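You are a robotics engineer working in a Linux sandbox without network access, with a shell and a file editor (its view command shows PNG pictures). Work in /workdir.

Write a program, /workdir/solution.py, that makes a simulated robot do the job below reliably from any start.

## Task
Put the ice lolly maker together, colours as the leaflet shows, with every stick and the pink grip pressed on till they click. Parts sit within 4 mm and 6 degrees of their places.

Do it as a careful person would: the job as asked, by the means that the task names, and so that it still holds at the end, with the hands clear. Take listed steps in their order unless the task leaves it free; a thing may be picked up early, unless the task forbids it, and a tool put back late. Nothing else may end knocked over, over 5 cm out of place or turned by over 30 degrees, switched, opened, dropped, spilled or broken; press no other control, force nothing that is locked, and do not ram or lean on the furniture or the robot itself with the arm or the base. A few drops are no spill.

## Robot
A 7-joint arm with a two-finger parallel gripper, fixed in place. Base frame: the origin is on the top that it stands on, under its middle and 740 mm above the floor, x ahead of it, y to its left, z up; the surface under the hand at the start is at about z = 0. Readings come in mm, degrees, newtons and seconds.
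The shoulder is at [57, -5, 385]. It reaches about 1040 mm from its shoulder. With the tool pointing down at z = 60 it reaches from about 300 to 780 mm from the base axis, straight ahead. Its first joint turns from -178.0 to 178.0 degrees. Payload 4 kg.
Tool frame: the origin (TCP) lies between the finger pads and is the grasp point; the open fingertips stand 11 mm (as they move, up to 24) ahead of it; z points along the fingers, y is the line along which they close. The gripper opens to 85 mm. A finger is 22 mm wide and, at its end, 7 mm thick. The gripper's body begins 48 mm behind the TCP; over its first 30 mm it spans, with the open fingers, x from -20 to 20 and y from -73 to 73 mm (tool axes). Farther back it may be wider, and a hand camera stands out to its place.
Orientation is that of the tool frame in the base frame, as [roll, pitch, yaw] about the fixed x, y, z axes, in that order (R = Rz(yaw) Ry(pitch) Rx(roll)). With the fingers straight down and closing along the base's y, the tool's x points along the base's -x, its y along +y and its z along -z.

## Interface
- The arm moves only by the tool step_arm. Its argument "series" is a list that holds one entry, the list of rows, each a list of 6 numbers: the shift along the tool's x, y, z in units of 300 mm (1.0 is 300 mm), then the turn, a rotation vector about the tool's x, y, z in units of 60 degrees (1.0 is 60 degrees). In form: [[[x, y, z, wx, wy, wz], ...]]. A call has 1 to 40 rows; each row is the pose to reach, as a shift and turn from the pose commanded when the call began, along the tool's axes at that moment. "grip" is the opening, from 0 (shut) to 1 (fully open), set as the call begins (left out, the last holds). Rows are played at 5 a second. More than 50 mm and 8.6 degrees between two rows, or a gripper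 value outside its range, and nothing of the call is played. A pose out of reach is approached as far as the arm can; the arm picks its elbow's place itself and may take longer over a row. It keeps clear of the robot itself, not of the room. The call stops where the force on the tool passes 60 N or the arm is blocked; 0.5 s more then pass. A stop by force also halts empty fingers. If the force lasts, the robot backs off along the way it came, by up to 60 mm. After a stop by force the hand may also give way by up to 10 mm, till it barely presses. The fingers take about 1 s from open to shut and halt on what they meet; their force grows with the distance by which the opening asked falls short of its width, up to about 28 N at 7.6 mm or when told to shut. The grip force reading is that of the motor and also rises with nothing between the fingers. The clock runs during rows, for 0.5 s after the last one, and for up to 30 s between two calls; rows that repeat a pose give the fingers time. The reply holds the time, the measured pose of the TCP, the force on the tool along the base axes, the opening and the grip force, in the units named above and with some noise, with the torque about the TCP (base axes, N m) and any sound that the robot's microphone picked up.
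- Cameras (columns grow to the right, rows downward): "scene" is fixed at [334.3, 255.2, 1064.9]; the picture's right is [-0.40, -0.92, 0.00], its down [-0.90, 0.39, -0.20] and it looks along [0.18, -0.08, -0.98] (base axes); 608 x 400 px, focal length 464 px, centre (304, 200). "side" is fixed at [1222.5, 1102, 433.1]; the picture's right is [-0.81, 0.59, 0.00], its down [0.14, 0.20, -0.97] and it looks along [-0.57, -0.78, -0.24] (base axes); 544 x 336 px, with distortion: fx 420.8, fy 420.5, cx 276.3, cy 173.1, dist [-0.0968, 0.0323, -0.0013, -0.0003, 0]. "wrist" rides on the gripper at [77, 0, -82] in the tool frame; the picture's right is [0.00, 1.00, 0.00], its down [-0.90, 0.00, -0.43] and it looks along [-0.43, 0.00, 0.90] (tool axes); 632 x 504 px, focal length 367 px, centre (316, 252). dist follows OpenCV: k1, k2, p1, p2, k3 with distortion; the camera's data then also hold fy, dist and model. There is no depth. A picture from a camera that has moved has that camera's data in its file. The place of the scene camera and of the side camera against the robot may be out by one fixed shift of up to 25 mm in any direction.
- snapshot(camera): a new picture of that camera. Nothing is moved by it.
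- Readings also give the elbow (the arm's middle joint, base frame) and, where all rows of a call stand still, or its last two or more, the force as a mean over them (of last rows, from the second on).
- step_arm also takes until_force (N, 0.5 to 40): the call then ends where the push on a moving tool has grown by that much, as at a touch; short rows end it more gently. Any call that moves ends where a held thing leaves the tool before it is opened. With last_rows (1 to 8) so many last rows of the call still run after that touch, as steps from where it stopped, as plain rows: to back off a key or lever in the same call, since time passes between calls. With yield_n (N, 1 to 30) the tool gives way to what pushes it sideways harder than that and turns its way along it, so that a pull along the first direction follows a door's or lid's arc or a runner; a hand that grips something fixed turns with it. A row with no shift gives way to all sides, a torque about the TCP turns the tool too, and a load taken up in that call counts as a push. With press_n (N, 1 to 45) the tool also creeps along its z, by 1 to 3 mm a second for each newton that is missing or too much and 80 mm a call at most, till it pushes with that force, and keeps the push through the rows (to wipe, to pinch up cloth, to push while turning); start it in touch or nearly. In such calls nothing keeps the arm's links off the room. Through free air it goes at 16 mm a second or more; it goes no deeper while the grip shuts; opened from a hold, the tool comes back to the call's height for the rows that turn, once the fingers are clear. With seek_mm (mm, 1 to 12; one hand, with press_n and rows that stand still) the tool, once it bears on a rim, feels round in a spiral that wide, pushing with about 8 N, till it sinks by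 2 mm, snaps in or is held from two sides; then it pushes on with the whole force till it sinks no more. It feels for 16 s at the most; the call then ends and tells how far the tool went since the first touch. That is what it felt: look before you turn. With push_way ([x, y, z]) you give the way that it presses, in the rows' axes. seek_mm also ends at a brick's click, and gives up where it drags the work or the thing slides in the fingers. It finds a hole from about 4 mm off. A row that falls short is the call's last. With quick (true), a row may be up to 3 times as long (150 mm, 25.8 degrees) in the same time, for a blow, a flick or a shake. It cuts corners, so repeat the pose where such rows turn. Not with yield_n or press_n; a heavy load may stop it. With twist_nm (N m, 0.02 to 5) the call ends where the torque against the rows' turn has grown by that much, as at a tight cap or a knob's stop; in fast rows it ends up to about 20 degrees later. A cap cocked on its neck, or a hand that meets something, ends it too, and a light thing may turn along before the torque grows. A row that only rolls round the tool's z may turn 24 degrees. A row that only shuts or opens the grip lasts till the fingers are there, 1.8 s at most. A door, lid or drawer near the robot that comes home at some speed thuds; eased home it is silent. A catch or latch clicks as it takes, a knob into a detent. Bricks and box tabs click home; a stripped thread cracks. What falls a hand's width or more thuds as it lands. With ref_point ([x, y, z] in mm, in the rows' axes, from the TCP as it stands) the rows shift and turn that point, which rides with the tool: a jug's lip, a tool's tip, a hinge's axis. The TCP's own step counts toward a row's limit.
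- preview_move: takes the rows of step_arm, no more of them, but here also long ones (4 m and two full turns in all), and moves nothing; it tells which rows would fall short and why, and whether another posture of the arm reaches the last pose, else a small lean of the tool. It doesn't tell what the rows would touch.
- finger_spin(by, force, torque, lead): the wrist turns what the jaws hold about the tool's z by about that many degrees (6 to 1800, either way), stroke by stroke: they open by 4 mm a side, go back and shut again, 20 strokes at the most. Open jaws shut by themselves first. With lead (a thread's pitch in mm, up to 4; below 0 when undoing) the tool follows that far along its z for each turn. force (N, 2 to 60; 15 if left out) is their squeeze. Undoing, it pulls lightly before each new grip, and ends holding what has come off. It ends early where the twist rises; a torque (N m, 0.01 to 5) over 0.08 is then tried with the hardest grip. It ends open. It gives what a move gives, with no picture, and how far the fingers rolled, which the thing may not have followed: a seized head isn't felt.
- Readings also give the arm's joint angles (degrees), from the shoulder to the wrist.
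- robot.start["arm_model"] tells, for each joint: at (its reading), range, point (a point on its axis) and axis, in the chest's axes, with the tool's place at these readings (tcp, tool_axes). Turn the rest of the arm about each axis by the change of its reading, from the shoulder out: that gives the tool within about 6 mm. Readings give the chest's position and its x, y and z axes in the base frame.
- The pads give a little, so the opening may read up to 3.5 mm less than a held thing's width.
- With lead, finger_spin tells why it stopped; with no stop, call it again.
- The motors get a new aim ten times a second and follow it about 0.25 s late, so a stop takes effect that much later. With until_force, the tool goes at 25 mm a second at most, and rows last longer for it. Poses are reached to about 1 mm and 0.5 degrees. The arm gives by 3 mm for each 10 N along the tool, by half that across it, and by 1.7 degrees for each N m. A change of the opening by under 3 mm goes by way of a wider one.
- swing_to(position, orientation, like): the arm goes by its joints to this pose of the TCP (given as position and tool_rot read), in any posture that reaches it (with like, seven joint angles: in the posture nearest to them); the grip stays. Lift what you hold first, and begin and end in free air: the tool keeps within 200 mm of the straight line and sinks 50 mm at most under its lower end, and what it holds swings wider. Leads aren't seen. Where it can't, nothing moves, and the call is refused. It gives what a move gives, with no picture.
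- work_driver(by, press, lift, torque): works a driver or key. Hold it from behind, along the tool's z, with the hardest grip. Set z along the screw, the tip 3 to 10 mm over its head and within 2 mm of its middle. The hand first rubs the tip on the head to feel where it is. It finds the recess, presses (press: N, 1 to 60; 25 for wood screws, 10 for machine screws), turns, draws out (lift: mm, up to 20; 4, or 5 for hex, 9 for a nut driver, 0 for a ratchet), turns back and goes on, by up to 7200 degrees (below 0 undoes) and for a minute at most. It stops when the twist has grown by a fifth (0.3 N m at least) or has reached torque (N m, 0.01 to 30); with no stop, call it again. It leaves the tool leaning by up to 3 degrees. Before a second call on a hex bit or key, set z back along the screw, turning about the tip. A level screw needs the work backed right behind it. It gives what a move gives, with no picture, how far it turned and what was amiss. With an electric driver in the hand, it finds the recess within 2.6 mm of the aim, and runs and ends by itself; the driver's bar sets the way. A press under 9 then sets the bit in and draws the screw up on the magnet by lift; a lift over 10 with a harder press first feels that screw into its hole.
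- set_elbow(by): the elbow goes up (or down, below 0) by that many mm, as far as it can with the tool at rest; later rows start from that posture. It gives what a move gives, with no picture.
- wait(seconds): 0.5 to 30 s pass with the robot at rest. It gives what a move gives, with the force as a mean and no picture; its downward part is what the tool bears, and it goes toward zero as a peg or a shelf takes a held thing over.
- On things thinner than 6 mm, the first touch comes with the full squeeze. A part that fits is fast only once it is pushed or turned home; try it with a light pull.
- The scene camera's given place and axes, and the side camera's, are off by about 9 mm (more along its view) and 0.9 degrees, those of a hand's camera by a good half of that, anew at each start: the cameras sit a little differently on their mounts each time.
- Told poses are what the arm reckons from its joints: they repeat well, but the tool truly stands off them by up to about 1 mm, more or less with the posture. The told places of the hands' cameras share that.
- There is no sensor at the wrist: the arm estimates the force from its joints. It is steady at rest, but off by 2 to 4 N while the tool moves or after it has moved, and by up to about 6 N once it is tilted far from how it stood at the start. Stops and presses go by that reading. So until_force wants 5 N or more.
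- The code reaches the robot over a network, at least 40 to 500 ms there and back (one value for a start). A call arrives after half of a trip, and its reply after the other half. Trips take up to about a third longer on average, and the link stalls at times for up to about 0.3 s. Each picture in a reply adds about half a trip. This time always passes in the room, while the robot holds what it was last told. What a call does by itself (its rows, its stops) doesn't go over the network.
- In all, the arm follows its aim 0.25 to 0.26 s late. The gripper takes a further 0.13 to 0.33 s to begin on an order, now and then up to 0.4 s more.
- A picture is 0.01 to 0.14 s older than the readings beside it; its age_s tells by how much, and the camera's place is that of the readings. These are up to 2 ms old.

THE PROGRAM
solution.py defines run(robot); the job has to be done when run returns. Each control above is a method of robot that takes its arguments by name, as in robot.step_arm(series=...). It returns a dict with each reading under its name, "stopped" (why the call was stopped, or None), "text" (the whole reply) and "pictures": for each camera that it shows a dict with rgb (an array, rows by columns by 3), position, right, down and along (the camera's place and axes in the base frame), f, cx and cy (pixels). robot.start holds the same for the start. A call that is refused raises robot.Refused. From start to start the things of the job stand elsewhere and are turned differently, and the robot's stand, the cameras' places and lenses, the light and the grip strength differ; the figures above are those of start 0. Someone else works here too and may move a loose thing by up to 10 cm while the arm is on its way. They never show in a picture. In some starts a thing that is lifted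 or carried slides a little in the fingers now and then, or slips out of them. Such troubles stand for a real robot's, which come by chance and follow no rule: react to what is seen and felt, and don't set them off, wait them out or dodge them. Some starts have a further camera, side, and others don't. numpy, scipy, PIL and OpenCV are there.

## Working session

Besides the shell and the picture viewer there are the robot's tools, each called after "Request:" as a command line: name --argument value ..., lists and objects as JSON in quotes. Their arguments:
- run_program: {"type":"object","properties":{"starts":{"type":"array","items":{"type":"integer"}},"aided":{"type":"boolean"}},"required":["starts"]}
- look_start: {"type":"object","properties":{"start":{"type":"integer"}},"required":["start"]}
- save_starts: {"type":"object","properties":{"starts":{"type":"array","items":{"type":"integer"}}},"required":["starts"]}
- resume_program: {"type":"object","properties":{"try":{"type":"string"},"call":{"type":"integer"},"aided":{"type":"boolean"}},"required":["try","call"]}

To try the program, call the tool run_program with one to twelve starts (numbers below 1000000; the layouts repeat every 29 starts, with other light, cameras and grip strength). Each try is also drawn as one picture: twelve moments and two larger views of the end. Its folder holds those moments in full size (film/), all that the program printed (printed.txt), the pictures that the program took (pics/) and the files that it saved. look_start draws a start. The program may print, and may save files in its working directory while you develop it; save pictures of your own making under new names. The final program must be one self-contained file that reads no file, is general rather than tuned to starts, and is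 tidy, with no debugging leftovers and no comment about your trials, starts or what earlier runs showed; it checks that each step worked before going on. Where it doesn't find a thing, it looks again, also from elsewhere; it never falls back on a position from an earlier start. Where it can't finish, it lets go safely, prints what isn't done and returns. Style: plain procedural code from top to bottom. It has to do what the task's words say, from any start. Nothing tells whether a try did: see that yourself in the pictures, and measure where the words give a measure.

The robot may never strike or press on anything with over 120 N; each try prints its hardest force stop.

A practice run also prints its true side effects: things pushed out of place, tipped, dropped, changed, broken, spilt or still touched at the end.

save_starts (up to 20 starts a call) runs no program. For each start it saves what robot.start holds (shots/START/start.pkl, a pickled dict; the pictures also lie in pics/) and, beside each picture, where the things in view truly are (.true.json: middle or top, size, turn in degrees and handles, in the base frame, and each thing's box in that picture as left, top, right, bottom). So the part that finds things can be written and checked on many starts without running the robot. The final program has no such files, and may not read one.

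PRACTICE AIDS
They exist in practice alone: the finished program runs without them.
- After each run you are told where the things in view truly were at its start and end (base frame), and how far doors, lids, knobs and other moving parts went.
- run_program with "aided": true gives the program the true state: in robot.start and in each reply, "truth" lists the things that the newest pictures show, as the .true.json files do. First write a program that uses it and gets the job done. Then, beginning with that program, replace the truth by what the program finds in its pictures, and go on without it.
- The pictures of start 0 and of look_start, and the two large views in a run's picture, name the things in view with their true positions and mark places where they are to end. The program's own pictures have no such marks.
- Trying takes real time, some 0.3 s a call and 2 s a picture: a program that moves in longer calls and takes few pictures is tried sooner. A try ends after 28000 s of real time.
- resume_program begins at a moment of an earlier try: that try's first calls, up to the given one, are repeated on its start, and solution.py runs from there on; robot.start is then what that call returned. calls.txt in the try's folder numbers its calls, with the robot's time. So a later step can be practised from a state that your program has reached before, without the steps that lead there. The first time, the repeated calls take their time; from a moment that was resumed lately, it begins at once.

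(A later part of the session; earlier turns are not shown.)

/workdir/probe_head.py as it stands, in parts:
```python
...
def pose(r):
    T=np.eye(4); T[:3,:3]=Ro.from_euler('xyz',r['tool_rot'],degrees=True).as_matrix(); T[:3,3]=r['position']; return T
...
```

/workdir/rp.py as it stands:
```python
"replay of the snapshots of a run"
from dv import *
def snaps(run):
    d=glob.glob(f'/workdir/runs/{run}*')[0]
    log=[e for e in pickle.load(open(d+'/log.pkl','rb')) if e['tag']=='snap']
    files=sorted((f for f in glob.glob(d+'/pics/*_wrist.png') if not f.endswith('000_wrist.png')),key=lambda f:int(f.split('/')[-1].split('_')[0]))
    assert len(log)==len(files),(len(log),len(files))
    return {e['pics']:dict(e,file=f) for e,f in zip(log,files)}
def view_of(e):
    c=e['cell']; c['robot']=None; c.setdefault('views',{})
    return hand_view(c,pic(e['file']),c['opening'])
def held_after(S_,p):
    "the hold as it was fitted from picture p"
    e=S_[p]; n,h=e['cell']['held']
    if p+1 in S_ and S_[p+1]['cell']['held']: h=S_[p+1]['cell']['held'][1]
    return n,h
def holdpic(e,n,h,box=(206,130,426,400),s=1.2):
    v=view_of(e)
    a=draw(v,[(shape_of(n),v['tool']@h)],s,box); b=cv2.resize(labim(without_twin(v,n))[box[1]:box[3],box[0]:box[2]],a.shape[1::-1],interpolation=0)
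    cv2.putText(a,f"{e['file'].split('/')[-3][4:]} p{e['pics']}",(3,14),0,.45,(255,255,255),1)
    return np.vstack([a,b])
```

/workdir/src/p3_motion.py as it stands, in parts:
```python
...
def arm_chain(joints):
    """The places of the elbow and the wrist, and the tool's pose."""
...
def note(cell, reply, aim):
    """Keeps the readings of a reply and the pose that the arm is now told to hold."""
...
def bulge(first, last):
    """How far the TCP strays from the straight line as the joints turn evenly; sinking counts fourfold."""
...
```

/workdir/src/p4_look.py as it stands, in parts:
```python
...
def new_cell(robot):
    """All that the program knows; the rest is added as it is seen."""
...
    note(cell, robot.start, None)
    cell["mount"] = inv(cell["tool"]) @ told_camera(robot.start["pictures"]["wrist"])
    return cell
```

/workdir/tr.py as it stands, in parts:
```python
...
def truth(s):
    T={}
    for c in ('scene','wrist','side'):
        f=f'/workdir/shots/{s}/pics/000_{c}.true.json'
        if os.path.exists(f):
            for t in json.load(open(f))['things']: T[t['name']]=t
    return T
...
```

```bash
cd /workdir; cat src/p4_look.py src/p5_plan.py
```

```text
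# ---------------------------------------------------------------- looking round

def marks(patches, spacing):
    """Sample points of flat patches, each with a row of scores for the colour classes seen there."""
    points, scores = [], []
    random = np.random.default_rng(0)
    for pose, x, y, fitting, clashing in patches:
        count = int(np.ceil((x[1] - x[0]) * (y[1] - y[0]) / spacing ** 2))
        points.append(apply(pose, np.c_[random.uniform(*x, count), random.uniform(*y, count), np.zeros(count)]))
        row = [(name in fitting) - (name in clashing) for name in LABELS]
        scores.append(np.tile(row, (count, 1)))
    return np.vstack(points), np.vstack(scores)


def board_marks(spacing):
    def level(z):
        return frame((0, 0, z))

    top = [((-415, 415), (-140, -110)), ((-125, 130), (25, 140)), ((305, 415), (-110, 140)), ((130, 305), (115, 140)),
           ((-135, -115), (-110, 20)), ((115, 135), (-110, 20))]
    round_it = [((-415, 415), (-175, -145)), ((-415, 415), (145, 165)), ((420, 450), (-140, 140)),
                ((-450, -420), (-140, 140))]
    return marks([(level(20), x, y, ["walnut"], NEUTRAL + ("oak",)) for x, y in top]
                 + [(level(0), x, y, ["oak"], ["walnut"]) for x, y in round_it]
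                 + [(level(24), (-108, 108), (-115, 11), NEUTRAL + ("pale",), WOOD),
                    (level(50), (-250, -135), (-105, 125), NEUTRAL, WOOD),
                    (level(80), (140, 295), (-88, 108), NEUTRAL, WOOD),
                    (level(24), (-405, -280), (-70, 110), ["pale"], NEUTRAL)], spacing)


def rack_marks():
    """Points just inside and just outside the racks' rims."""
    points, scores = [], []
    row = np.array([name in NEUTRAL for name in LABELS], float)
    for ring in SHAPES["racks"]["rims"]:
        for first, last in zip(ring, np.roll(ring, -1, 0)):
            line = np.linspace(first, last, 2 * int(norm(last - first) / 8) + 1)[1::2]
            for inward in (3, 8, -3, -8):
                points.append(line + inward * np.cross(UP, unit(last - first)))
                scores.append(np.tile(np.sign(inward) * row, (len(line), 1)))
    return np.vstack(points), np.vstack(scores)


def leaflet_marks():
    inside = [((-210, 210), (0, 25)), ((-210, -185), (25, 200)), ((185, 210), (25, 200))]
    outside = [((-235, -210), (0, 120)), ((210, 235), (0, 120)), ((-235, 235), (-25, 0))]
    return marks([(LEAFLET_FACE, x, y, NEUTRAL, WOOD) for x, y in inside]
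                 + [(LEAFLET_FACE, x, y, WOOD, NEUTRAL) for x, y in outside], 11)


def best_match(views, samples, centre, xs, ys, headings):
    """The pose round the centre at which the samples fit the views best, and its mean score."""
    points, scores = samples
    offsets = grid(xs, ys, [0]) @ centre[:3, :3].T
    best = -np.inf, centre
    for heading in headings:
        pose = centre @ about("z", heading)
        places = (apply(pose, points) + offsets[:, None]).astype(np.float32)
        total = sum(scores[np.arange(len(points)), labels_at(view, project(view, places)[0])].mean(1)
                    for view in views)
        if total.max() > best[0]:
            best = total.max(), shifted(pose, offsets[total.argmax()])
    return best[1], best[0]


def span(reach, step):
    return np.arange(-reach, reach + step / 2, step)


def white_balance(view, board):
    """The gains that make the stand white."""
    points = apply(board @ STAND_ON_BOARD, grid(span(80, 8), span(40, 8), [4]))
    pixels = project(view, points)[0]
    colours = np.stack([lookup(view["picture"]["rgb"][..., k], pixels) for k in range(3)], -1).astype(float)
    plain = (colours.min(1) > np.maximum(0.75 * colours.max(1), 40)) & (colours.max(1) < 250)
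    if plain.sum() < 30:
        return np.ones(3)
    white = np.median(colours[plain] / colours[plain].mean(1, keepdims=True), 0)
    return np.array([0.985, 1.005, 1.01]) / white


def snapshot(cell):
    """A view from the hand camera, with the fingers marked in it."""
    picture = cell["robot"].snapshot(camera="wrist")["pictures"]["wrist"]
    return hand_view(cell, picture, cell["opening"])


def hand_view(cell, picture, opening):
    view = make_view(picture, cell["gains"], cell["mount_error"])
    view.update(tool=view["told"] @ inv(cell["mount"]), opening=opening, poses=dict(cell["poses"]))
    cover_fingers(view, view["tool"], opening)
    return view


def scene_view(cell):
    picture = cell["robot"].snapshot(camera="scene")["pictures"]["scene"]
    return dict(make_view(picture, cell["scene_gains"], cell["scene_error"]), poses=dict(cell["poses"]))


def viewpoint(cell, point, distance, earlier=(), new_heading=False, things=None, slant=0):
    """Poses and joints from which the hand camera sees the point well at a slant, and unlike the earlier views."""
    choices = grid(np.arange(0, 360, 15), (-20, -5, 10, 25, 40, 55), (distance, distance + 50, distance + 100))
    poses = hand_pose((0, 0, 0), choices[:, 0], choices[:, 1])
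    cameras = poses @ cell["mount"]
    sight = cameras[:, :3, :3] @ unit(np.array([0, -0.14, 1]))
    poses = shifted(poses, point - sight * choices[:, 2:] - cameras[:, :3, 3])
    joints, cost = choose_postures(poses[:, None], cell["joints"])
    cost += (choices[:, 2] - distance) / 40
    cost += (18 if slant else 6) * (1 - np.cos(np.arccos(-sight[:, 2]) - np.radians(slant)))
    for view in earlier:
        angle = np.degrees(np.arccos(np.clip(sight @ unit(point - view["camera"][:3, 3]), -1, 1)))
        cost += np.maximum(35 - angle, 0) / 7
        if new_heading:
            cost += 2.5 * np.maximum(poses[:, :3, 1] @ view["tool"][:3, 1] + 0.3, 0)
    balls, boxes = hand_and_load(cell), obstacles(cell)
    cost[clearance(apply(poses, balls[:, :3]), balls[:, 3], boxes) < 32] = np.inf
    cost[poses[:, 2, 3] < cell["lowest_look"]] = np.inf
    if things is not None:
        blockers = obstacles(cell, things[0])
        for index in np.argsort(cost)[:60]:
            eye = (poses[index] @ cell["mount"])[:3, 3]
            cost[index] += 12 * hidden(things[1], eye, blockers).mean() - 12
    order = [index for index in np.argsort(cost)[:4] if np.isfinite(cost[index])]
    return [(poses[index], joints[index, 0]) for index in order]


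def look(cell, point, distance, earlier=(), **options):
    """Goes to where the point can be seen and takes a picture."""
    for pose, joints in viewpoint(cell, point, distance, earlier, **options):
        try:
            travel(cell, pose, joints)
        except Trouble:
            continue
        return snapshot(cell)
    raise Trouble("no place to look from")


def calibrate(cell, views, reaches):
    """Fits the board's pose and the hand camera's mounting error to the racks; gives the share of edges that fit."""
    spread = np.array([50, 50, 0.5, 0.02, 0.02, 10, 5, 5, 5, 0.6, 0.6, 0.6])
    neutral = [LABEL[name] for name in NEUTRAL]
    blockers = placed(cell["board"] @ STAND_ON_BOARD, SHAPES["stand"]["boxes"])
    for name, pose in cell["poses"].items():
        blockers += placed(pose, shape_of(name)["boxes"])
    for reach in reaches:
        rows, errors = [], []
        for view in views:
            view["camera"] = view["told"] @ cell["mount_error"]
            points, error, slopes = edge_errors(view, SHAPES["racks"], cell["board"], blockers, neutral, reach)
            rows.append(np.c_[twist_rows(points, slopes, cell["board"]), -twist_rows(points, slopes, view["camera"])])
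            errors.append(error)
        rows, errors = np.vstack(rows), np.concatenate(errors)
        drift = np.r_[0, 0, cell["board"][2, 3], twist(inv(level_pose(cell["board"])) @ cell["board"])[3:5], 0,
                      twist(cell["mount_error"])]
        step = robust_step(rows, errors, max(0.5, reach / 4), drift, spread)
        cell["board"] = cell["board"] @ frame(step[:3], step[3:6])
        cell["mount_error"] = cell["mount_error"] @ frame(step[6:9], step[9:])
    for view in views:
        view["camera"] = view["told"] @ cell["mount_error"]
    errors = np.concatenate([colour_border(view, *outline(view, SHAPES["racks"], cell["board"], blockers)[1:3],
                                           neutral, 1) for view in views])
    return np.isfinite(errors).sum() / max(len(errors), 100)


def place_board(cell, views):
    """Refines the board's pose, and matches it afresh where that doesn't fit."""
    if calibrate(cell, views, (10, 7, 5, 3)) < 0.55 or len(views) == 1:
        cell["mount_error"] = np.eye(4)
        for view in views:
            view["camera"] = view["told"]
        board = shifted(level_pose(cell["board"]), -cell["board"][2, 3] * UP)
        cell["board"], _ = best_match(views, rack_marks(), board, span(68, 4), span(68, 4), span(3, 1.5))
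        calibrate(cell, views, (14, 10, 7, 5, 3))


def level_pose(pose):
    """The upright pose with the same position and heading."""
    return frame(pose[:3, 3], (0, 0, np.degrees(np.arctan2(pose[1, 0], pose[0, 0]))))


def board_in_scene(picture):
    """The board's pose as the scene camera has it, how well it fits, and that camera's gains."""
    view = make_view(picture)
    middle = unproject(view, view["centre"][None], 0)[0]
    board, _ = best_match([view], board_marks(36), frame(middle), span(450, 22.5), span(450, 22.5), range(0, 360, 6))
    gains = white_balance(view, board)
    board, score = best_match([make_view(picture, gains)], board_marks(12), board, span(24, 4), span(24, 4), span(6, 1))
    return board, score, gains


def find_leaflet(cell, views):
    samples = leaflet_marks()
    rough, _ = best_match(views, samples, cell["board"] @ frame((-30, 290, 0)), span(220, 20), span(80, 10), span(20, 5))
    cell["leaflet"], _ = best_match(views, samples, rough, span(16, 4), span(10, 2.5), span(4, 1))


def survey(cell):
    """Finds the board, the stand and the leaflet, and calibrates the cameras on them; gives the views taken."""
    picture = cell["robot"].start["pictures"]["scene"]
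    board, score, gains = board_in_scene(picture)
    for turn in (-40, 80):
        if score > 0.4:
            break
        aside = np.array([cell["joints"][0] + turn, 0, 0, 95, 0, 80, cell["joints"][6]])
        travel(cell, arm_chain(aside)[2], aside)
        again = cell["robot"].snapshot(camera="scene")["pictures"]["scene"]
        board, score, gains, picture = max([(board, score, gains, picture), (*board_in_scene(again), again)],
                                           key=lambda found: found[1])
    if score < 0.2:
        raise Trouble("the drying board isn't in sight")
    cell.update(board=board, scene_gains=gains)
    find_leaflet(cell, [make_view(picture, gains)])
    cell["poses"][STAND] = board @ STAND_ON_BOARD

    first = look(cell, spot(board, (0, -20, 50)), 370)
    cell["board"], _ = best_match([first], board_marks(10), board, span(60, 4), span(60, 4), span(4, 1))
    cell["gains"] = white_balance(first, cell["board"])
    cell["poses"].clear()
    views = [hand_view(cell, first["picture"], first["opening"])]
    place_board(cell, views)
    cell["leaflet"] = cell["board"] @ inv(board) @ cell["leaflet"]
    for x, y, fresh in ((-250, 10, True), (-220, 10, False), (0, 50, False), (250, 10, True), (310, 0, False)):
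        point = spot(cell["board"], (x, y, 50))
        views.append(look(cell, point, 310, views[:1] if x == 0 else views[-1:], new_heading=not fresh))
        place_board(cell, views)
    if calibrate(cell, views, (4, 3, 2, 2, 2)) < 0.45:
        raise Trouble("the hand camera's pictures don't fit the racks")
    cell["scene_error"] = inv(told_camera(picture)) @ cell["board"] @ inv(board) @ told_camera(picture)
    cell["overview"] = views + [make_view(picture, gains, cell["scene_error"])]
    find_leaflet(cell, cell["overview"])
    cell["poses"][STAND] = fit_pose(views, STAND, cell["board"] @ STAND_ON_BOARD, [], (2, 2, 2),
                                            (1, 1, 0.1, 0.03, 0.03, 0.5))
    cell["lowest_look"] = 0
    return views


def new_cell(robot):
    """All that the program knows; the rest is added as it is seen."""
    cell = dict(robot=robot, poses={}, views={}, last_seen={}, tried=[], seated={STAND}, held=None,
                clicked=False, popped=False, lowest_look=215, gains=np.ones(3), mount_error=np.eye(4))
    note(cell, robot.start, None)
    cell["mount"] = inv(cell["tool"]) @ told_camera(robot.start["pictures"]["wrist"])
    return cell


# ---------------------------------------------------------------- choosing grasps

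# The ways to hold a part: the height and the turn of a frame midway between two faces (its y across them), their
# distance, their half sizes along its x and z, the points aimed at on them, the greatest lean of the hand, and a cost.
# With those that cost less than 1, the part can also be put in its seat.
HOLDS = {
    "deck": [(15, (0, 0, 90), 40, (8, 10), [(0, -1)], 48, 0), (15, (0, 0, 0), 22.2, (17, 10), [(0, -1)], 48, 0)],
    "mould": [(74, (0, 0, 0), 27.7, (14, 6), [(0, 0)], 128, 0), (74, (0, 0, 90), 50.1, (5, 6), [(0, 0)], 128, 0.5),
              (45, (0, 0, 90), 41.5, (4, 15), [(0, 0)], 128, 2), (45, (0, 0, 0), 22.7, (10, 15), [(0, 0)], 128, 2)],
    "stick": [(22, (0, 0, 0), 12, (7, 16), [(0, -7), (0, -1), (0, 5)], 128, 0),
              (22, (0, 0, 90), 24.3, (1, 16), [(0, -7), (0, -1), (0, 5)], 128, 0.3),
              (2, (0, 0, 90), 52, (6, 2), [(0, 0)], 128, 1),
              (-28, (0, 0, 90), 12.4, (0.5, 20), [(0, 6), (0, -12)], 144, 2),
              (-28, (0, 0, 0), 2, (6, 20), [(0, 6), (0, -12)], 144, 4),
              (-1, (90, 0, 0), 10, (18, 10), grid((-23, -12, 12, 23), (-9, 0, 9)), 176, 2)],
    "grip": [(21, (0, 0, 0), 22, (17, 19), [(0, 3), (0, 11)], 128, 0), (48, (0, 0, 0), 18.2, (30, 4), [(0, 0)], 128, 0.5),
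             (48, (0, 0, 90), 72, (4, 4), [(0, 0)], 128, 0.9), (19, (0, 0, 90), 40, (8, 17), [(0, -5)], 128, 2)],
}
RESTS = {"deck": [(0, 0, 0)], "mould": [(0, 0, 0), (86.6, 0, 0), (0, 84.1, 0)],
         "stick": [(102.5, 0, 0), (0, 110.5, 0)], "grip": [(0, 0, 0), (90, 0, 0)]}
ENTRY = {"deck": 62, "mould": 78, "stick": 66, "grip": 36}
STANDOFF, RELEASE_GAP = 70, 8
GRASPS = {}


def chosen(table, index):
    return {key: column[index] for key, column in table.items()}


def joined(tables):
    return {key: np.concatenate([table[key] for table in tables]) for key in tables[0]}


def thinned(grasps, count):
    """The cheapest grasps that differ clearly from each other."""
    hands = grasps["hand"]
    return chosen(grasps, spaced(np.c_[70 * hands[:, :3, 1], 70 * hands[:, :3, 2], hands[:, :3, 3] / 2],
                                 -grasps["cost"], 8, count))


def hand_room(grasps, pose, gap, offsets, boxes):
    """The least clearance of each grasp's hand, opened by the gap, along offsets from the part's pose."""
    rooms = np.zeros(len(grasps["width"]))
    offsets = np.broadcast_to(offsets, (len(rooms),) + np.shape(offsets)[-2:])
    for width in np.unique(grasps["width"]):
        same = grasps["width"] == width
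        balls = hand_balls(min(width + gap, FULL_OPENING))
        points = apply(pose @ grasps["hand"][same], balls[:, :3])[:, None] + offsets[same][:, :, None]
        rooms[same] = clearance(points, balls[:, 3], boxes, 10).min(1)
    return rooms


def grasps_of(name):
    """All the grasps in which the pads cover enough of a part and the hand keeps clear of it.

    hand is the tool's pose in the part's frame as the fingers close, and firm is that pose once they have closed.
    """
    if kind_of(name) not in GRASPS:
        found = []
        for height, turn, width, (half_x, half_z), aims, most, cost in HOLDS[kind_of(name)]:
            heading, lean, aim, depth = grid((0, 180), span(most, 8), range(len(aims)), (-2, 0.5, 3, 6, 10, 14)).T
            hands = hand_pose(np.insert(aims, 1, 0, axis=1)[aim.astype(int)], heading, lean)
            hands = hands @ frame(np.outer(depth - fingertip(width), UP))
            face = grid(np.linspace(-half_x, half_x, 13), [0], np.linspace(-half_z, half_z, 21))
            x, _, z = np.moveaxis(apply(inv(hands), face), -1, 0)
            covered = (abs(x) < PAD_WIDTH / 2) & (z < fingertip(width)) & (z > fingertip(width) - PAD_LENGTH)
            weights = covered / np.maximum(covered.sum(1, keepdims=True), 1)
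            extent = np.sqrt(np.maximum(weights @ np.square(face).sum(1) - np.square(weights @ face).sum(1), 0))
            overlap = np.where(covered, np.minimum(fingertip(width) - z, PAD_WIDTH / 2 - abs(x)), 0).max(1)
            costs = cost + 6 * np.square(np.maximum(1 - extent / 7, 0)) + 1.5 * np.maximum(5 - overlap, 0)
            costs += 3 * np.maximum(1 - covered.mean(1) / 0.6, 0)
            if cost < 1:
                costs += np.square(lean / 70) + abs(weights @ face[:, 0]) / 4
            hands = frame((0, 0, height), turn) @ hands
            grasps = dict(hand=hands, firm=hands, width=np.full(len(hands), float(width)), cost=costs,
                          seats=np.full(len(hands), cost < 1))
            clear = hand_room(grasps, np.eye(4), 3, [[0, 0, 0]], shape_of(name)["boxes"]) > 1.2
            found.append(chosen(grasps, clear & (extent > 2.5) & (overlap > 2)))
        GRASPS[kind_of(name)] = joined(found)
    return GRASPS[kind_of(name)]


def askew(grasps):
    """The grasps with the hand turned a little, so that the part turns as the fingers close on it."""
    pivot = frame((0, 0, 18))
    return joined([dict(grasps, hand=grasps["hand"] @ pivot @ about(axis, angle) @ inv(pivot),
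                        cost=grasps["cost"] + abs(angle) / 7)
                   for axis, size in (("x", 12), ("x", 26), ("z", 20)) for angle in (-size, size)])


def others(cell, name):
    """The boxes of all but this part, the board's plank and the bench top."""
    return [box for box in obstacles(cell, [name]) if box[1] is not BOARD[0][1] and box[1] is not BENCH[0][1]]


def path_cost(cell, name, grasps, pose, gap, offsets, margin):
    """A cost for how near each grasp's hand comes to other things along the offsets; infinite if too near."""
    offsets = np.broadcast_to(offsets, (len(grasps["width"]),) + np.shape(offsets)[-2:])
    floors = placed(cell["board"], [BOARD[0], BENCH[0]])
    cost = np.zeros(len(offsets))
    for steps in (slice(0, 1), slice(1, None)):
        for boxes, least, ample in ((floors, 1.5, 3), (others(cell, name), margin, 9)):
            open_ = np.flatnonzero(np.isfinite(cost))
            if len(open_) and offsets[:, steps].size:
                room = hand_room(chosen(grasps, open_), pose, gap, offsets[open_, steps], boxes)
                near = np.where(room < least, np.inf, 4 * np.square(np.maximum(1 - room / ample, 0)))
                cost[open_] = np.maximum(cost[open_], near)
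    return cost


def arm_cost(cell, paths, cost):
    """Adds the cost of the easiest posture along each path of hand poses; also gives the joints."""
    joints, cost = np.zeros(paths.shape[:2] + (7,)), cost.copy()
    open_ = np.flatnonzero(np.isfinite(cost))
    if len(open_):
        joints[open_], extra = choose_postures(paths[open_])
        elbow, wrist, _ = arm_chain(joints[open_])
        links = np.linspace(elbow, wrist, 5, axis=2)
        room = clearance(links, 55, obstacles(cell)[len(ROBOT_FOOT) - 1:]).min(1)
        cost[open_] += np.where(room > 10, extra, np.inf) + np.power((180 - tilt(paths[open_, -1])) / 70, 3)
    return cost, joints


def ways_out(cell, name, pose):
    """Paths of offsets along which a part can be taken from where it lies, the simplest first."""
    straight_up = np.outer(np.linspace(0, ENTRY[kind_of(name)] + 10, 7), UP)
    if tilt(pose) < 30 and any(norm((slot - pose)[:2, 3]) < 20 for slot in slots(cell, name)):
        return [straight_up]
    skin, boxes = apply(pose, shape_of(name)["skin"]), others(cell, name)
    least = min(clearance(skin, 0, boxes), 1.5 if name != DECK else 15) - 1
    slides = [spot(about("z", angle), (length, 0, 0)) + 4 * UP
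              for length in (12, 28, 48, 75) for angle in range(0, 360, 30)]
    found = []
    for slide in [0 * UP] + slides:
        path = np.vstack([np.linspace(0 * UP, slide, 16), np.linspace(slide, slide + 70 * UP, 16)[1:]])
        if clearance(skin + path[:, None], 0, boxes).min() > least:
            found.append(path[::5])
    return found[:6] or [straight_up]


def taking(cell, name, pose, grasps, margin):
    """The ways to take a part from this pose, coming in along the fingers or from above: a table with costs."""
    shut = grasps["cost"] + path_cost(cell, name, grasps, pose, 0, [[0, 0, 0]], margin)
    grasps = chosen(dict(grasps, cost=shut), np.repeat(np.flatnonzero(np.isfinite(shut)), 2))
    hands, count = pose @ grasps["hand"], len(grasps["cost"])
    way_in = -STANDOFF * hands[:, :3, 2]
    way_in[1::2] = STANDOFF * UP
    offsets = way_in[:, None] * np.array([0, 0.11, 0.26, 0.43, 0.7, 1])[:, None]
    entering, gaps, own = np.full(count, np.inf), np.zeros(count), placed(pose, shape_of(name)["boxes"])
    for gap, extra in ((18, 0), (9, 1.5)):
        open_ = np.flatnonzero(entering > extra)
        open_ = open_[hand_room(chosen(grasps, open_), pose, gap, offsets[open_], own) > 1]
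        cost = extra + path_cost(cell, name, chosen(grasps, open_), pose, gap, offsets[open_], margin)
        better = cost < entering[open_]
        entering[open_[better]], gaps[open_[better]] = cost[better], gap
    leaving, way_out = np.full(count, np.inf), np.zeros((count, 7, 3))
    for rank, path in enumerate(ways_out(cell, name, pose)):
        open_ = np.flatnonzero(np.isfinite(entering) & (leaving > 1 + rank))
        cost = rank + path_cost(cell, name, chosen(grasps, open_), pose, 0, path[1:], margin) / 2
        better = cost < leaving[open_]
        leaving[open_[better]], way_out[open_[better]] = cost[better], path
    paths = shifted(np.repeat(hands[:, None], 4, 1), np.stack([way_in, 0 * way_in, way_out[:, 3], way_out[:, 6]], 1))
    sight = unit(spot(inv(paths[:, 0] @ cell["mount"]), spot(pose, shape_of(name)["core"])))
    cost = grasps["cost"] + entering + leaving + np.where(sight[:, 2] < 0.87, 2.5, 0) + 0.5 * (np.arange(count) % 2)
    for tried in cell["tried"]:
        cost += 3 * (norm(hands[:, :3, 3] - tried[:3, 3], axis=1) < 25) * (abs(hands - tried)[:, :3, :3].max((1, 2)) < 0.3)
    cost, joints = arm_cost(cell, paths, cost)
    return chosen(dict(grasps, cost=cost, gap=gaps, way_in=way_in, way_out=way_out, joints=joints[:, 0]),
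                  np.isfinite(cost))


def putting(cell, name, goal, grasps, margin):
    """For each grasp, the best way to bring the part down onto the goal or its twin: a table with costs."""
    grasps, count = dict(grasps, hand=grasps["firm"]), len(grasps["width"])
    plans = dict(cost=np.full(count, np.inf), goal=np.zeros((count, 4, 4)), joints=np.zeros((count, 7)))
    offsets = np.outer(np.linspace(0, ENTRY[kind_of(name)], 5), UP)
    for twin in (goal, goal @ about("z", 180)):
        paths = shifted(np.repeat((twin @ grasps["hand"])[:, None], 2, 1), offsets[[-1, 0]])
        cost, joints = arm_cost(cell, paths, path_cost(cell, name, grasps, twin, RELEASE_GAP, offsets, margin))
        better = cost < plans["cost"]
        plans["cost"][better], plans["goal"][better], plans["joints"][better] = cost[better], twin, joints[better, 0]
    return plans


def fit_for_seat(cell, name, margin):
    """The grasps with which a part can be put in its place, with that cost added."""
    grasps = chosen(grasps_of(name), grasps_of(name)["seats"])
    goal = shifted(place_of(cell, name), (2 if kind_of(name) == "mould" else 0) * UP)
    cost = grasps["cost"] + putting(cell, name, goal, grasps, margin)["cost"]
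    return chosen(dict(grasps, cost=cost), np.isfinite(cost))


def best_of(plans):
    """The cheapest row of a table, or None."""
    return chosen(plans, plans["cost"].argmin()) if np.isfinite(plans["cost"]).any() else None


# ---------------------------------------------------------------- setting parts down on the way

def free_places(cell, name, count=2):
    """Level places within easy reach that show bare wood and have room all round."""
    size = np.ptp(shape_of(name)["skin"], axis=0).max() / 2
    local = grid(np.arange(*BENCH_X, 25), np.arange(BENCH_Y[0] + size + 25, BENCH_Y[1], 25), [0])
    points = apply(cell["board"], local)
    points[:, 2] = [floor_under(cell, point) for point in points]
    ring = spot(about("z", np.arange(0, 360, 30)), (1, 0, 0))
    round_it = points[:, None] + np.vstack([ring * size / 2, ring * (size + 20)])
    wood = np.zeros(round_it.shape[:2], bool)
    for view in cell["overview"]:
        pixels, depth = project(view, round_it)
        wood |= np.isin(labels_at(view, pixels), [LABEL[colour] for colour in WOOD]) & (depth > 50)
    edge = abs((abs(local[:, :2]) - BOARD[0][1][:2]).max(1))
    room = clearance(points[:, None] + 30 * UP, 0, others(cell, name), 200) - size
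    reach = norm(points[:, :2] - SHOULDER[:2], axis=1)
    cost = abs(reach - 520) / 60 + np.maximum(130 - room, 0) / 25 + np.maximum(size + 90 - edge, 0) / 40
    cost += norm(points - cell["poses"][STAND][:3, 3], axis=1) / 500
    cost[(wood.mean(1) < 0.95) | (edge < size + 12) | (room < 25)] = np.inf
    return points[spaced(points, -cost, 150, count)]


def stages(cell, name, in_rack=True):
    """Groups of like poses in which a part can be set down: in free holes of its rack, and on the bench."""
    taken = [pose[:3, 3] for other, pose in cell["poses"].items() if other != name]
    groups = [[slot] for slot in rack_slots(cell, name) if in_rack and norm(taken - slot[:3, 3], axis=1).min() > 45]
    shape, places = shape_of(name), free_places(cell, name)
    for turn in RESTS[kind_of(name)] if len(places) else []:
        rest = frame(turn=turn) @ frame(np.negative(shape["core"]))
        rest[2, 3] -= apply(rest, np.vstack(shape["solids"] + shape["rims"]) * [1, 1, bool(shape["solids"])])[:, 2].min()
        groups.append([shifted(about("z", heading) @ rest, place) for place in places for heading in range(0, 360, 30)])
    return groups


def good_stages(cell, name, onward, margin):
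    """The stages from which one of the onward grasps can take the part, each with the cost of that."""
    found = []
    for group in stages(cell, name):
        cost = onward["cost"] + path_cost(cell, name, onward, group[0], 9, [[0, 0, 0]], margin)
        grasps = thinned(dict(onward, cost=cost), 16)
        rated = [(taking(cell, name, pose, grasps, margin)["cost"].min(initial=np.inf), pose) for pose in group]
        found += sorted(rated, key=lambda stage: stage[0])[:10]
    return [stage for stage in found if np.isfinite(stage[0])]


def staging(cell, name, grasps, options, margin):
    """For each grasp, the best way to set the part down on one of the stages: a table with costs."""
    tables = []
    for cost, pose in options:
        plans = putting(cell, name, shifted(pose, 2 * UP), grasps, margin)
        tables.append(dict(plans, cost=plans["cost"] + cost))
    count = len(grasps["cost"])
    return chosen(joined(tables), count * np.argmin([table["cost"] for table in tables], 0) + np.arange(count))


def plan_staging(cell, name, options, margin):
    """The best way to take a part from where it lies to one of the stages, or None."""
    best = None
    for grasps in (grasps_of(name), askew(grasps_of(name))) if options else ():
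        takes = thinned(taking(cell, name, cell["poses"][name], grasps, margin), 60)
        plan = best_of(dict(takes, cost=takes["cost"] + staging(cell, name, takes, options, margin)["cost"]))
        if plan and (not best or plan["cost"] < best["cost"]):
            best = dict(plan, stages=options)
        if best and best["cost"] < 9 + min(cost for cost, _ in options):
            break
    return best
```

```bash
cd /workdir; cat dbg.py perturb.py a_tmp.py build.sh lg.sh; grep -h -E "SEEK|PERTURB" runs/014_*/log.txt | cut -c1-420
```

```text
# ---- development only
import pickle as _pk, time as _time, traceback as _tb
_CZ = dict(stick=-6.5, mould=40, grip=28, deck=13)
_S = dict(truth={}, t=0, calls=0, pics=0, log=[], cell=None, swings=[], cpu=0)
_LOG = open("log.txt", "w")
def _say(*a):
    print(f"[{_S['t']:5.0f} c{_S['calls']} p{_S['pics']}]", *a, file=_LOG, flush=True)
def _tn(n): return {'pale deck': 'pale blue deck plate', 'pink grip': 'pink carrying grip'}.get(n, n.replace(' ', ' lolly '))
def _err(name, pose):
    t = _S['truth'].get(_tn(name))
    if not t: return ''
    c = t.get('centre')
    return f"err {np.round(spot(pose, (0, 0, _CZ[kind_of(name)])) - c, 1).tolist()} dtilt {tilt(pose) - t.get('tilt', 0):.1f}" if c is not None else ''
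class _Robot:
    def __init__(self, robot):
        self._r = robot; self.start = robot.start; self.Refused = robot.Refused
    def __getattr__(self, name):
        f = getattr(self._r, name)
        def call(**kw):
            r = f(**kw)
            _S['calls'] += 1
            if name == 'swing_to':
                dq = abs(np.array(r['joint angles']) - _S.get('q', r['joint angles'])).max(); off = abs(np.array(r['joint angles']) - kw['like']).max()
                _S['swings'].append((_S['calls'], dq, r['t'] - _S['t'], _time.process_time() - _S['cpu'], off))
            _S['cpu'] = _time.process_time(); _S['q'] = r.get('joint angles', _S.get('q', self.start['joint angles']))
            _S['t'] = r.get('t', _S['t']); _S['pics'] += len(r.get('pictures') or {})
            if r.get('truth'):
                tr = r['truth']
                _S['truth'] = {x['name']: x for x in tr} if isinstance(tr, list) else tr
            heard = [l for l in r['text'].splitlines() if l.startswith('heard')]
            if kw.get('seek_mm'): _say('   SEEK', r['text'][:400].replace('\n', ' | '))
            if r.get('stopped') or heard or 'out of reach' in r['text']:
                _say('   !', name, str(r.get('stopped'))[:90], heard, 'OOR' * ('out of reach' in r['text']), r.get('wrist_force'))
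            return r
        return call
def _wrap(fn, after=None, before=None):
    f = globals()[fn]
    def g(*a, **k):
        if before: before(*a, **k)
        try:
            r = f(*a, **k)
        except Trouble as e:
            _say(' TROUBLE in', fn, e); raise
        if after: after(r, *a, **k)
        return r
    globals()[fn] = g
def _desc(cell, name, pl):
    H = pl['firm']; T = cell['poses'][name] @ pl['hand']
    return f"{name} tilt {tilt(cell['poses'][name]):.0f} w{pl['width']:.1f} lean {180 - tilt(H):.0f} skew {norm(twist(inv(H) @ pl['hand'])[3:]):.0f} world {180 - tilt(T):.0f} gap {pl['gap']:.0f} cost {pl['cost']:.1f} slide {norm(pl['way_out'][3, :2]):.0f} {'STAGE' * ('stages' in pl)}"
def _dump(cell, tag):
    keep = {k: v for k, v in cell.items() if k not in ('robot', 'views', 'overview')}
    _S['log'].append(dict(tag=tag, pics=_S['pics'], calls=_S['calls'], truth=_S['truth'], cell=_pk.loads(_pk.dumps(keep))))
_wrap('pick', before=lambda c, n, p: (_say('PICK', _desc(c, n, p)), _dump(c, 'pick ' + n)))
def _b_hold(c, g=()): _S['h0'] = c['held'][1] if c['held'] else None
def _a_hold(v, c, g=()):
    n, h = c['held']
    _say('  hold', n, f"op {c['opening']:.1f} merit {_S['merit']:.2f}", np.round(twist(frame((0, 0, -14)) @ h @ inv(_S['h0']) @ frame((0, 0, 14))), 1).tolist(), agreement(without_twin(v, n), n, v['tool'] @ h, obstacles(c)).round().tolist(), _err(n, v['tool'] @ h))
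_wrap('refit', lambda r, *a, **k: _S.update(merit=r[1]))
_wrap('measure_hold', _a_hold, _b_hold)
def _b_up(c, n, v): _S['p0'] = c['poses'][n]
_wrap('follow', lambda r, c, n, v: _say('  follow', n, r, np.round(apart(c['poses'][n], _S['p0'], shape_of(n)['core']), 1).tolist(), len(c['views'][n]), agreement(without_twin(v, n), n, c['poses'][n], obstacles(c, [n])).round().tolist(), _err(n, c['poses'][n])), _b_up)
def _b_go(c): _S['n'] = c['held'][0]; _say('  release', 'force', c['force'].tolist())
def _a_go(r, c):
    n = _S['n']; b = seat_of(n)[0]
    _say('  rest', n, f"tilt {tilt(c['poses'][n]):.0f}", np.round(apart(c['poses'][n], place_of(c, n), shape_of(n)['core']), 1).tolist() if b in c['seated'] else '', len(c['views'].get(n, [])), _err(n, c['poses'][n]))
_wrap('let_go', _a_go, _b_go)
_wrap('insert', before=lambda c, p: _say(' insert', f"{p['cost']:.1f}"))
_wrap('set_down', before=lambda c, p: _say(' set_down', f"{p['cost']:.1f} tilt {tilt(p['goal']):.0f}", np.round(spot(inv(c['board']), p['goal'][:3, 3])).tolist()))
_wrap('search', lambda r, c, n: _say(' found', n, f"tilt {tilt(c['poses'][n]):.0f}", _err(n, c['poses'][n])), lambda c, n: _say(' SEARCH', n))
_wrap('examine', lambda r, c, n, p, v: _say('  examine', n, r, _err(n, c['poses'][n]) if r else ''))
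_wrap('take_stock', lambda r, c: _say('stock; missing', [n for n in STEPS if n not in c['poses']], twist(c['mount_error']).round(1).tolist()))
_wrap('snapshot', lambda r, c: _dump(c, 'snap'))
_wrap('press_home', before=lambda c, n: _say(' PRESS', n, np.round(off_place(c, n), 1).tolist()))
_wrap('settle', lambda r, c, *n: n and _say(' SEATED', *n))
_wrap('showing', lambda r, c, v, n: r[1] > 0.3 * r[0] and _say(' showing', n, r))
_wrap('relocate', before=lambda c: _say(' RELOCATE'))
for _f in ('travel', 'deliver', 'plan_pick'): _wrap(_f)
_run = run
def run(robot):
    t0 = _time.time()
    try:
        _run(_Robot(robot))
    except Exception:
        _say(_tb.format_exc()); print(_tb.format_exc()[-600:])
    _say('END real', round(_time.time() - t0), 'cpu', round(_time.process_time()))
    print('t', _S['t'], 'real', round(_time.time() - t0), 'cpu', round(_time.process_time()))
    _pk.dump(_S['log'], open('log.pkl', 'wb')); np.save('swings.npy', np.array(_S['swings']))

_done = set(); _rng = np.random.default_rng()
def _perturb(view, c, plan):
    n, h = c['held']
    if view is not None and n in ('orange stick', 'blue stick') and n not in _done and apart(plan['goal'], place_of(c, n))[0] < 5:
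        _done.add(n); a = _rng.uniform(0, 6.28); d = _rng.uniform(2.5, 5) * np.array([np.cos(a), np.sin(a), 0])
        c['held'] = n, h @ frame(d); _say('  PERTURB', d.round(1).tolist())
_wrap('bring_above', _perturb)
from rp import *
def pieces(a,b,splits=5):
    if not splits or bulge(a,b)<80 and abs(b-a)[:6].max()<100: return [b]
    m=(a+b)/2; return pieces(a,m,splits-1)+pieces(m,b,splits-1)
for s in (32,33,35,40,42,45,47,50,54):
    log=pickle.load(open(f'runs/014_start{s}/log.pkl','rb'))
    e=[e for e in log if e['tag'].startswith('pick')][-1]; c=e['cell']; c['robot']=None; n=e['tag'][5:]
    if c['held']: continue
    c['overview']=[view_of(x) for x in list(snaps(f'014_start{s}').values())[:6]]
    n,pl=plan_pick(c,n); c['opening']=pl['width']+pl['gap']
    pose=shifted(c['poses'][n]@pl['hand'],pl['way_in'])
    st,vias,end=find_route(c,pose,pl['joints'],obstacles(c))
    nx=pieces(st[1],(vias+[end[1]])[0])[0]; T=arm_chain(nx)[2]
    print(s,c['joints'].round(),'->',nx.round(),T[:3,3].round(),T[:3,2].round(2),'goal',pl['joints'].round(),round(bulge(c['joints'],nx)))
#!/bin/sh
cd /workdir; cat src/p1_models.py src/p2_vision.py src/p3_motion.py src/p4_look.py src/p4b_find.py src/p5_plan.py src/p6_task.py > solution.py 2>/dev/null
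for f in "$@"; do cat $f >> solution.py; done
#!/bin/sh
# lg.sh run from to : compact log between two sim times
awk -v a=${2:-0} -v b=${3:-99999} '{t=substr($0,2,5)+0} t>=a && t<=b' runs/$1/log.txt | grep -v "TROUBLE in \(insert\|deliver\|pick\)\|release force" | sed 's/; the commanded pos[a-z ]*//; s/the force on the tool changed by as much as was asked/FORCE/; s/\.0\([],]\)/\1/g; s/, /,/g; s/  */ /g' | cut -c1-170
[  590 c257 p50]   PERTURB [-1.2, -3.0, 0.0]
[  459 c222 p46]   PERTURB [-2.7, -1.7, 0.0]
[  640 c312 p63]   PERTURB [-2.8, 0.3, 0.0]
[  654 c316 p63]    SEEK t: 654.1 | position: [423.3, 155.5, 144.5] | tool_rot: [179.9, 24.1, 44.6] | wrist_force: [-2.1, -0.4, 1.0] | mean force: [-1.18, -0.26, 8.27] | torque: [0.05, -0.5, 0.18] | opening: 12.0 | grasp_force: 41.2 | joint angles: [28.0, 47.8, -0.4, 92.0, 7.8, 63.6, 11.4] | elbow: [337.9, 140.9, 667.0] | joints allow a turn about the tool's z of: [250.0, -210.0] | the tool went since the first touch
[  471 c190 p41]   PERTURB [3.2, -2.6, 0.0]
[  413 c198 p41]   PERTURB [2.5, -1.2, 0.0]
```

```bash
cd /workdir; export OMP_NUM_THREADS=1 OPENBLAS_NUM_THREADS=1; grep -n "def swing" -A22 src_012/p3_motion.py | sed -n 1,70p; cat probe_head.py | head -70; timeout 500 python a_tmp.py
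```

```text
142:def swing_room(cell, first, last, boxes):
143-    """The least clearance of the hand, its load and the arm as the joints turn evenly."""
144-    elbow, wrist, tool = arm_chain(between(first, last, 2.5))
145-    balls = hand_and_load(cell)
146-    links = np.linspace(elbow, wrist, 5, axis=1)
147-    return min(clearance(apply(tool, balls[:, :3]), balls[:, 3], boxes).min(),
148-               clearance(links, 55, boxes[len(ROBOT_FOOT) - 1:]).min())
149-
150-
151:def swing(cell, pose, joints, splits=3):
152-    """Goes to the pose by the joints, in two halves where the robot refuses the whole."""
153-    orientation = Rotation.from_matrix(pose[:3, :3]).as_euler("xyz", degrees=True)
154-    try:
155-        reply = cell["robot"].swing_to(position=pose[:3, 3].tolist(), orientation=orientation.tolist(),
156-                                       like=joints.tolist())
157-    except cell["robot"].Refused as refusal:
158-        if not splits:
159-            raise Trouble(f"the arm finds no way: {refusal}") from None
160-        middle = (cell["joints"] + joints) / 2
161-        swing(cell, arm_chain(middle)[2], middle, splits - 1)
162-        swing(cell, pose, joints, splits - 1)
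163-        return
164-    if not note(cell, reply, pose) or norm(cell["tool"][:3, 3] - pose[:3, 3]) > 8:
165-        cell["aim"] = cell["tool"]
166-        raise Trouble(f"the arm stopped on its way: {reply['stopped']}")
167-
168-
169-def exits(cell, pose, joints, boxes):
170-    """Poses behind or above a pose that the hand can slide to, with their joints and how far off they count as."""
171-    found = [(pose, joints, 0)]
172-    balls = hand_and_load(cell)
173-    room = min(clearance(apply(pose, balls[:, :3]), balls[:, 3], boxes) - 1, 4)
import numpy as np, pickle, time
from scipy.spatial.transform import Rotation as Ro
np.set_printoptions(suppress=True,precision=2,linewidth=200)
def mk(p=(0,0,0),rv=(0,0,0)):
    T=np.eye(4); T[:3,:3]=Ro.from_rotvec(rv,degrees=True).as_matrix(); T[:3,3]=p; return T
inv=np.linalg.inv
def pose(r):
    T=np.eye(4); T[:3,:3]=Ro.from_euler('xyz',r['tool_rot'],degrees=True).as_matrix(); T[:3,3]=r['position']; return T
LO=np.array([-175,-126,-175,2,-175,-117,-175.]); HI=np.array([175,126,175,145,175,117,175.])
SW=np.radians(np.arange(-75,76,15))
def zyz(R):
    a=np.arctan2(R[...,1,2],R[...,0,2]); b=np.arccos(np.clip(R[...,2,2],-1,1)); c=np.arctan2(R[...,2,1],-R[...,2,0])
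    return [np.stack([a,b,c],-1),np.stack([a+np.pi,-b,c+np.pi],-1)]
def unit(v): return v/np.linalg.norm(v,axis=-1,keepdims=True)
def ik(T):
    a,b=420.8,314.3; W=T[:3,3]-309.5*T[:3,2]-[60,0,385]; d=np.linalg.norm(W); u=W/d
    if d>a+b: return np.zeros((0,7))
    q4=np.arccos((d*d-a*a-b*b)/(2*a*b)); al=np.arccos((a*a+d*d-b*b)/(2*a*d))
    v=unit([0,0,1]-u[2]*u); w=np.cross(u,v)
    e=np.cos(al)*u+np.sin(al)*(np.cos(SW)[:,None]*v+np.sin(SW)[:,None]*w); f=unit(W-a*e); x=unit(f-(f*e).sum(1)[:,None]*e); y=np.cross(e,x)
    R3=np.stack([x,y,e],-1); R4=np.stack([np.cross(y,f),y,f],-1); Rw=R4.transpose(0,2,1)@T[:3,:3]@np.diag([-1,-1,1])
    Q=np.vstack([np.c_[s*[1,1,-1],np.full(len(SW),q4),h*[-1,1,-1]] for s in zyz(R3) for h in zyz(Rw)])
    return (np.degrees(Q)+180)%360-180
def best(T):
    Q=ik(T); m=np.minimum(Q-LO,HI-Q).min(1); c=np.maximum(0,25-m)*8+abs(Q[:,2])*.5+abs(Q[:,4])*.3+1e4*(m<2)
    return Q[np.argmin(c)]
def tip(o): return 11+np.sqrt(57.5**2-(o/2-5.5)**2)-44
DOWN=mk(rv=(180,0,0))
def tool(p,yaw,lean=0):
    "yaw: direction of tool x (camera side); lean>0: fingers point toward the camera side (camera on top)"
    return mk(p,(0,0,yaw))@mk(rv=(0,-lean,0))@DOWN
S={}
def show(tag,r,T=None):
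    e=(inv(T)@pose(r)) if T is not None else np.eye(4)
    x=[l for l in r['text'].split('\n') if l.split(':')[0] not in ('t','position','tool_rot','wrist_force','torque','opening','grasp_force','joint angles','elbow','chest position','chest axes','mean force',"joints allow a turn about the tool's z of",'truth')]
    print(tag,r['t'],'p',(inv(S['B'])@pose(r))[:3,3],'err',e[:3,3],Ro.from_matrix(e[:3,:3]).as_rotvec(degrees=True),'F',r.get('mean force',r['wrist_force']),'o',r['opening'],r['grasp_force'],'q',np.round(r['joint angles']).astype(int),r['stopped'] or '',[l[:200] for l in x] or '')
def go(T,step=40,hold=2,tag='go',**kw):
    T=S['B']@T; D=inv(S['T'])@T; d=D[:3,3]; w=Ro.from_matrix(D[:3,:3]).as_rotvec(degrees=True)
    n=int(max(1,np.ceil(np.linalg.norm(d)/step),np.ceil(np.linalg.norm(w)/8)))
    rows=[list(np.r_[d*k/n/300,w*k/n/60]) for k in range(1,n+1)]; rows+=[rows[-1]]*hold
    r=S['robot'].step_arm(series=[rows],**kw); show(tag,r,T); S['r']=r
    S['T']=T if (np.linalg.norm(pose(r)[:3,3]-T[:3,3])<2 and not r['stopped']) else pose(r)
    return r
def here(): return inv(S['B'])@S['T']
def swing(T):
    T=S['B']@T; q=best(T); t=time.time()
    try: r=S['robot'].swing_to(position=list(T[:3,3]),orientation=list(Ro.from_matrix(T[:3,:3]).as_euler('xyz',degrees=True)),like=list(q))
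    except S['robot'].Refused as e: print('REFUSED',e,np.round(q)); return go(inv(S['B'])@T)
    show(f'swing {np.round(q).astype(int)} {time.time()-t:.1f}s',r,T); S['T']=T; S['r']=r; return r
def grip(o,n=1): return go(here(),hold=n-1,grip=o/85,tag='grip')
def snap(c='wrist'): return S['robot'].snapshot(camera=c)
def up(T,z): return mk((0,0,z))@T
def back(T,d): return T@mk((0,0,-d))
def init(robot,B):
    S.update(robot=robot,T=pose(robot.start),B=B)
32 [ 68.  39.   1. 104.  14.  32. -64.] -> [ 82.  61.   0.  80. -60. -29. -17.] [300. 770. 187.] [ 0.52  0.68 -0.52] goal [  96.   83.    0.   56. -134.  -89.   30.] 56
33 [ -1.  68.   1.  40. -26. 101. -42.] -> [ 5. 64.  0. 59.  9. 80. 18.] [581.   4. 114.] [-0.38 -0.18 -0.91] goal [ 5. 64.  0. 59.  9. 80. 18.] 14
35 [ 61.  40.   0. 101.  12.  32. -55.] -> [ 82.  55.   0. 103. -46. -16. -25.] [210. 614.  84.] [ 0.27  0.51 -0.82] goal [ 98.  72.   0. 104. -98. -63.   4.] 13
40 [14. 34. -2. 97.  2. 50. 28.] -> [  6.  52.  10.  69.  78. -23.  10.] [918. 120. 349.] [ 0.83  0.33 -0.44] goal [ -2.  73.  21.  43. 153. -92.  -7.] 78
42 [ -1.  63.  -2. 120.  88. -54.   3.] -> [  6.  65.   0. 119.  80. -55.   6.] [420. 289.  65.] [ 0.01  0.81 -0.58] goal [  6.  65.   0. 119.  80. -55.   6.] 1
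45 [-55.  42.   0. 105. -37.  33. -79.] -> [-74.  47.   0. 104.  45. -13. -47.] [ 286. -616.  164.] [ 0.33 -0.56 -0.77] goal [-81.  75.   0.  83. 120. -72. -22.] 79
47 [  0.  31.  -1. 107.   0.  42.  -1.] -> [ -30.   34.    0.  115.   -8.   26. -143.] [ 441. -195.  158.] [ 0.11  0.01 -0.99] goal [ -30.   40.    0.  115.  -10.   20. -141.] 14
50 [-46.  28.   0. 134. -24.  35. -21.] -> [-44.  29.   0. 133.  23.  16. -20.] [ 267. -247.  146.] [-0.04 -0.12 -0.99] goal [-35.  39.   0. 131. 159. -32. -10.] 24
54 [ 16.  22.  -2. 124.   2.  33.  25.] -> [-17.  32.  14. 130.  58.  -6.  20.] [ 443. -210.  158.] [ 0.31 -0.21 -0.93] goal [-50.  42.  31. 136. 114. -46.  14.] 41
```

```bash
cd /workdir; export OMP_NUM_THREADS=1 OPENBLAS_NUM_THREADS=1; cat src/p1_models.py src/p2_vision.py src/p3_motion.py src/p4_look.py src/p4b_find.py src/p5_plan.py src/p6_task.py > solution.py; cat >> solution.py <<'EOF'


def run(robot):
    import time
    np.set_printoptions(suppress=True, linewidth=200)
    cell = new_cell(robot)
    def sw(q, tag=''):
        q = np.array(q, float); pose = arm_chain(q)[2]; q0 = cell['joints']; t0 = cell.get('t', 0)
        o = Rotation.from_matrix(pose[:3, :3]).as_euler("xyz", degrees=True)
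        try:
            r = robot.swing_to(position=pose[:3, 3].tolist(), orientation=o.tolist(), like=q.tolist())
        except robot.Refused as e:
            print(tag, 'REF', q.astype(int).tolist(), 'z', round(pose[2, 3]), 'b', round(bulge(q0, q)), str(e)[:60]); return
        note(cell, r, pose); cell['t'] = r['t']
        d = (cell['joints'] - q).round().astype(int)
        print(tag, 'ok', q.astype(int).tolist(), 'z', round(pose[2, 3]), 'b', round(bulge(q0, q)), 'dq', round(abs(q-q0).max()), 'dt', round(r['t'] - t0, 1), d.tolist() if abs(d).max() > 2 else '', r['stopped'] or '')
    sw([0, 10, 0, 90, 0, 70, 0])
    for j6 in (40, 25, 16, 8, 2, -8, -16, -25, -40, 40, -40, 16, -16):
        sw([0, 10, 0, 90, 0, j6, 0], 'A')
    for j6 in (32, 16, -16):
        sw([0, 10, 0, 110, 0, 40, 0])
        sw([20, 15, 0, 110, -46, j6, -25], 'B')
    sw([0, 10, 0, 110, 0, 40, 0])
    sw([-46, 10, 0, 120, -24, 35, -21])
    sw([-44, 11, 0, 120, 23, 16, -20], 'C')
    sw([-46, 28, 0, 134, -24, 35, -21])
    sw([-44, 29, 0, 133, 23, 16, -20], 'D')
    sw([-46, 10, 0, 120, -24, 35, -21])
EOF
python - <<'EOF'
from tr import *
import json
t=truth(0)
for x in (t if isinstance(t,list) else t.values()): print(x.get('name'), x.get('centre') or x.get('top'))
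EOF
```

```text
pale blue deck plate [779.0, 348.0, 33.0]
red lolly mould [502.0, -10.0, 60.0]
orange lolly mould [636.0, 325.0, 60.0]
yellow lolly mould [704.0, 166.0, 60.0]
green lolly mould [693.0, 269.0, 60.0]
blue lolly mould [750.0, 212.0, 60.0]
purple lolly mould [623.0, 132.0, 60.0]
red lolly stick [556.0, 48.0, 36.0]
orange lolly stick [460.0, -64.0, 74.0]
yellow lolly stick [361.0, 35.0, 74.0]
green lolly stick [369.0, -176.0, 36.0]
blue lolly stick [301.0, -25.0, 74.0]
purple lolly stick [410.0, -14.0, 74.0]
pink carrying grip [307.0, -205.0, 48.0]
walnut drying board [527.0, 117.0, 40.0]
white lolly stand [488.0, 155.0, 82.0]
```

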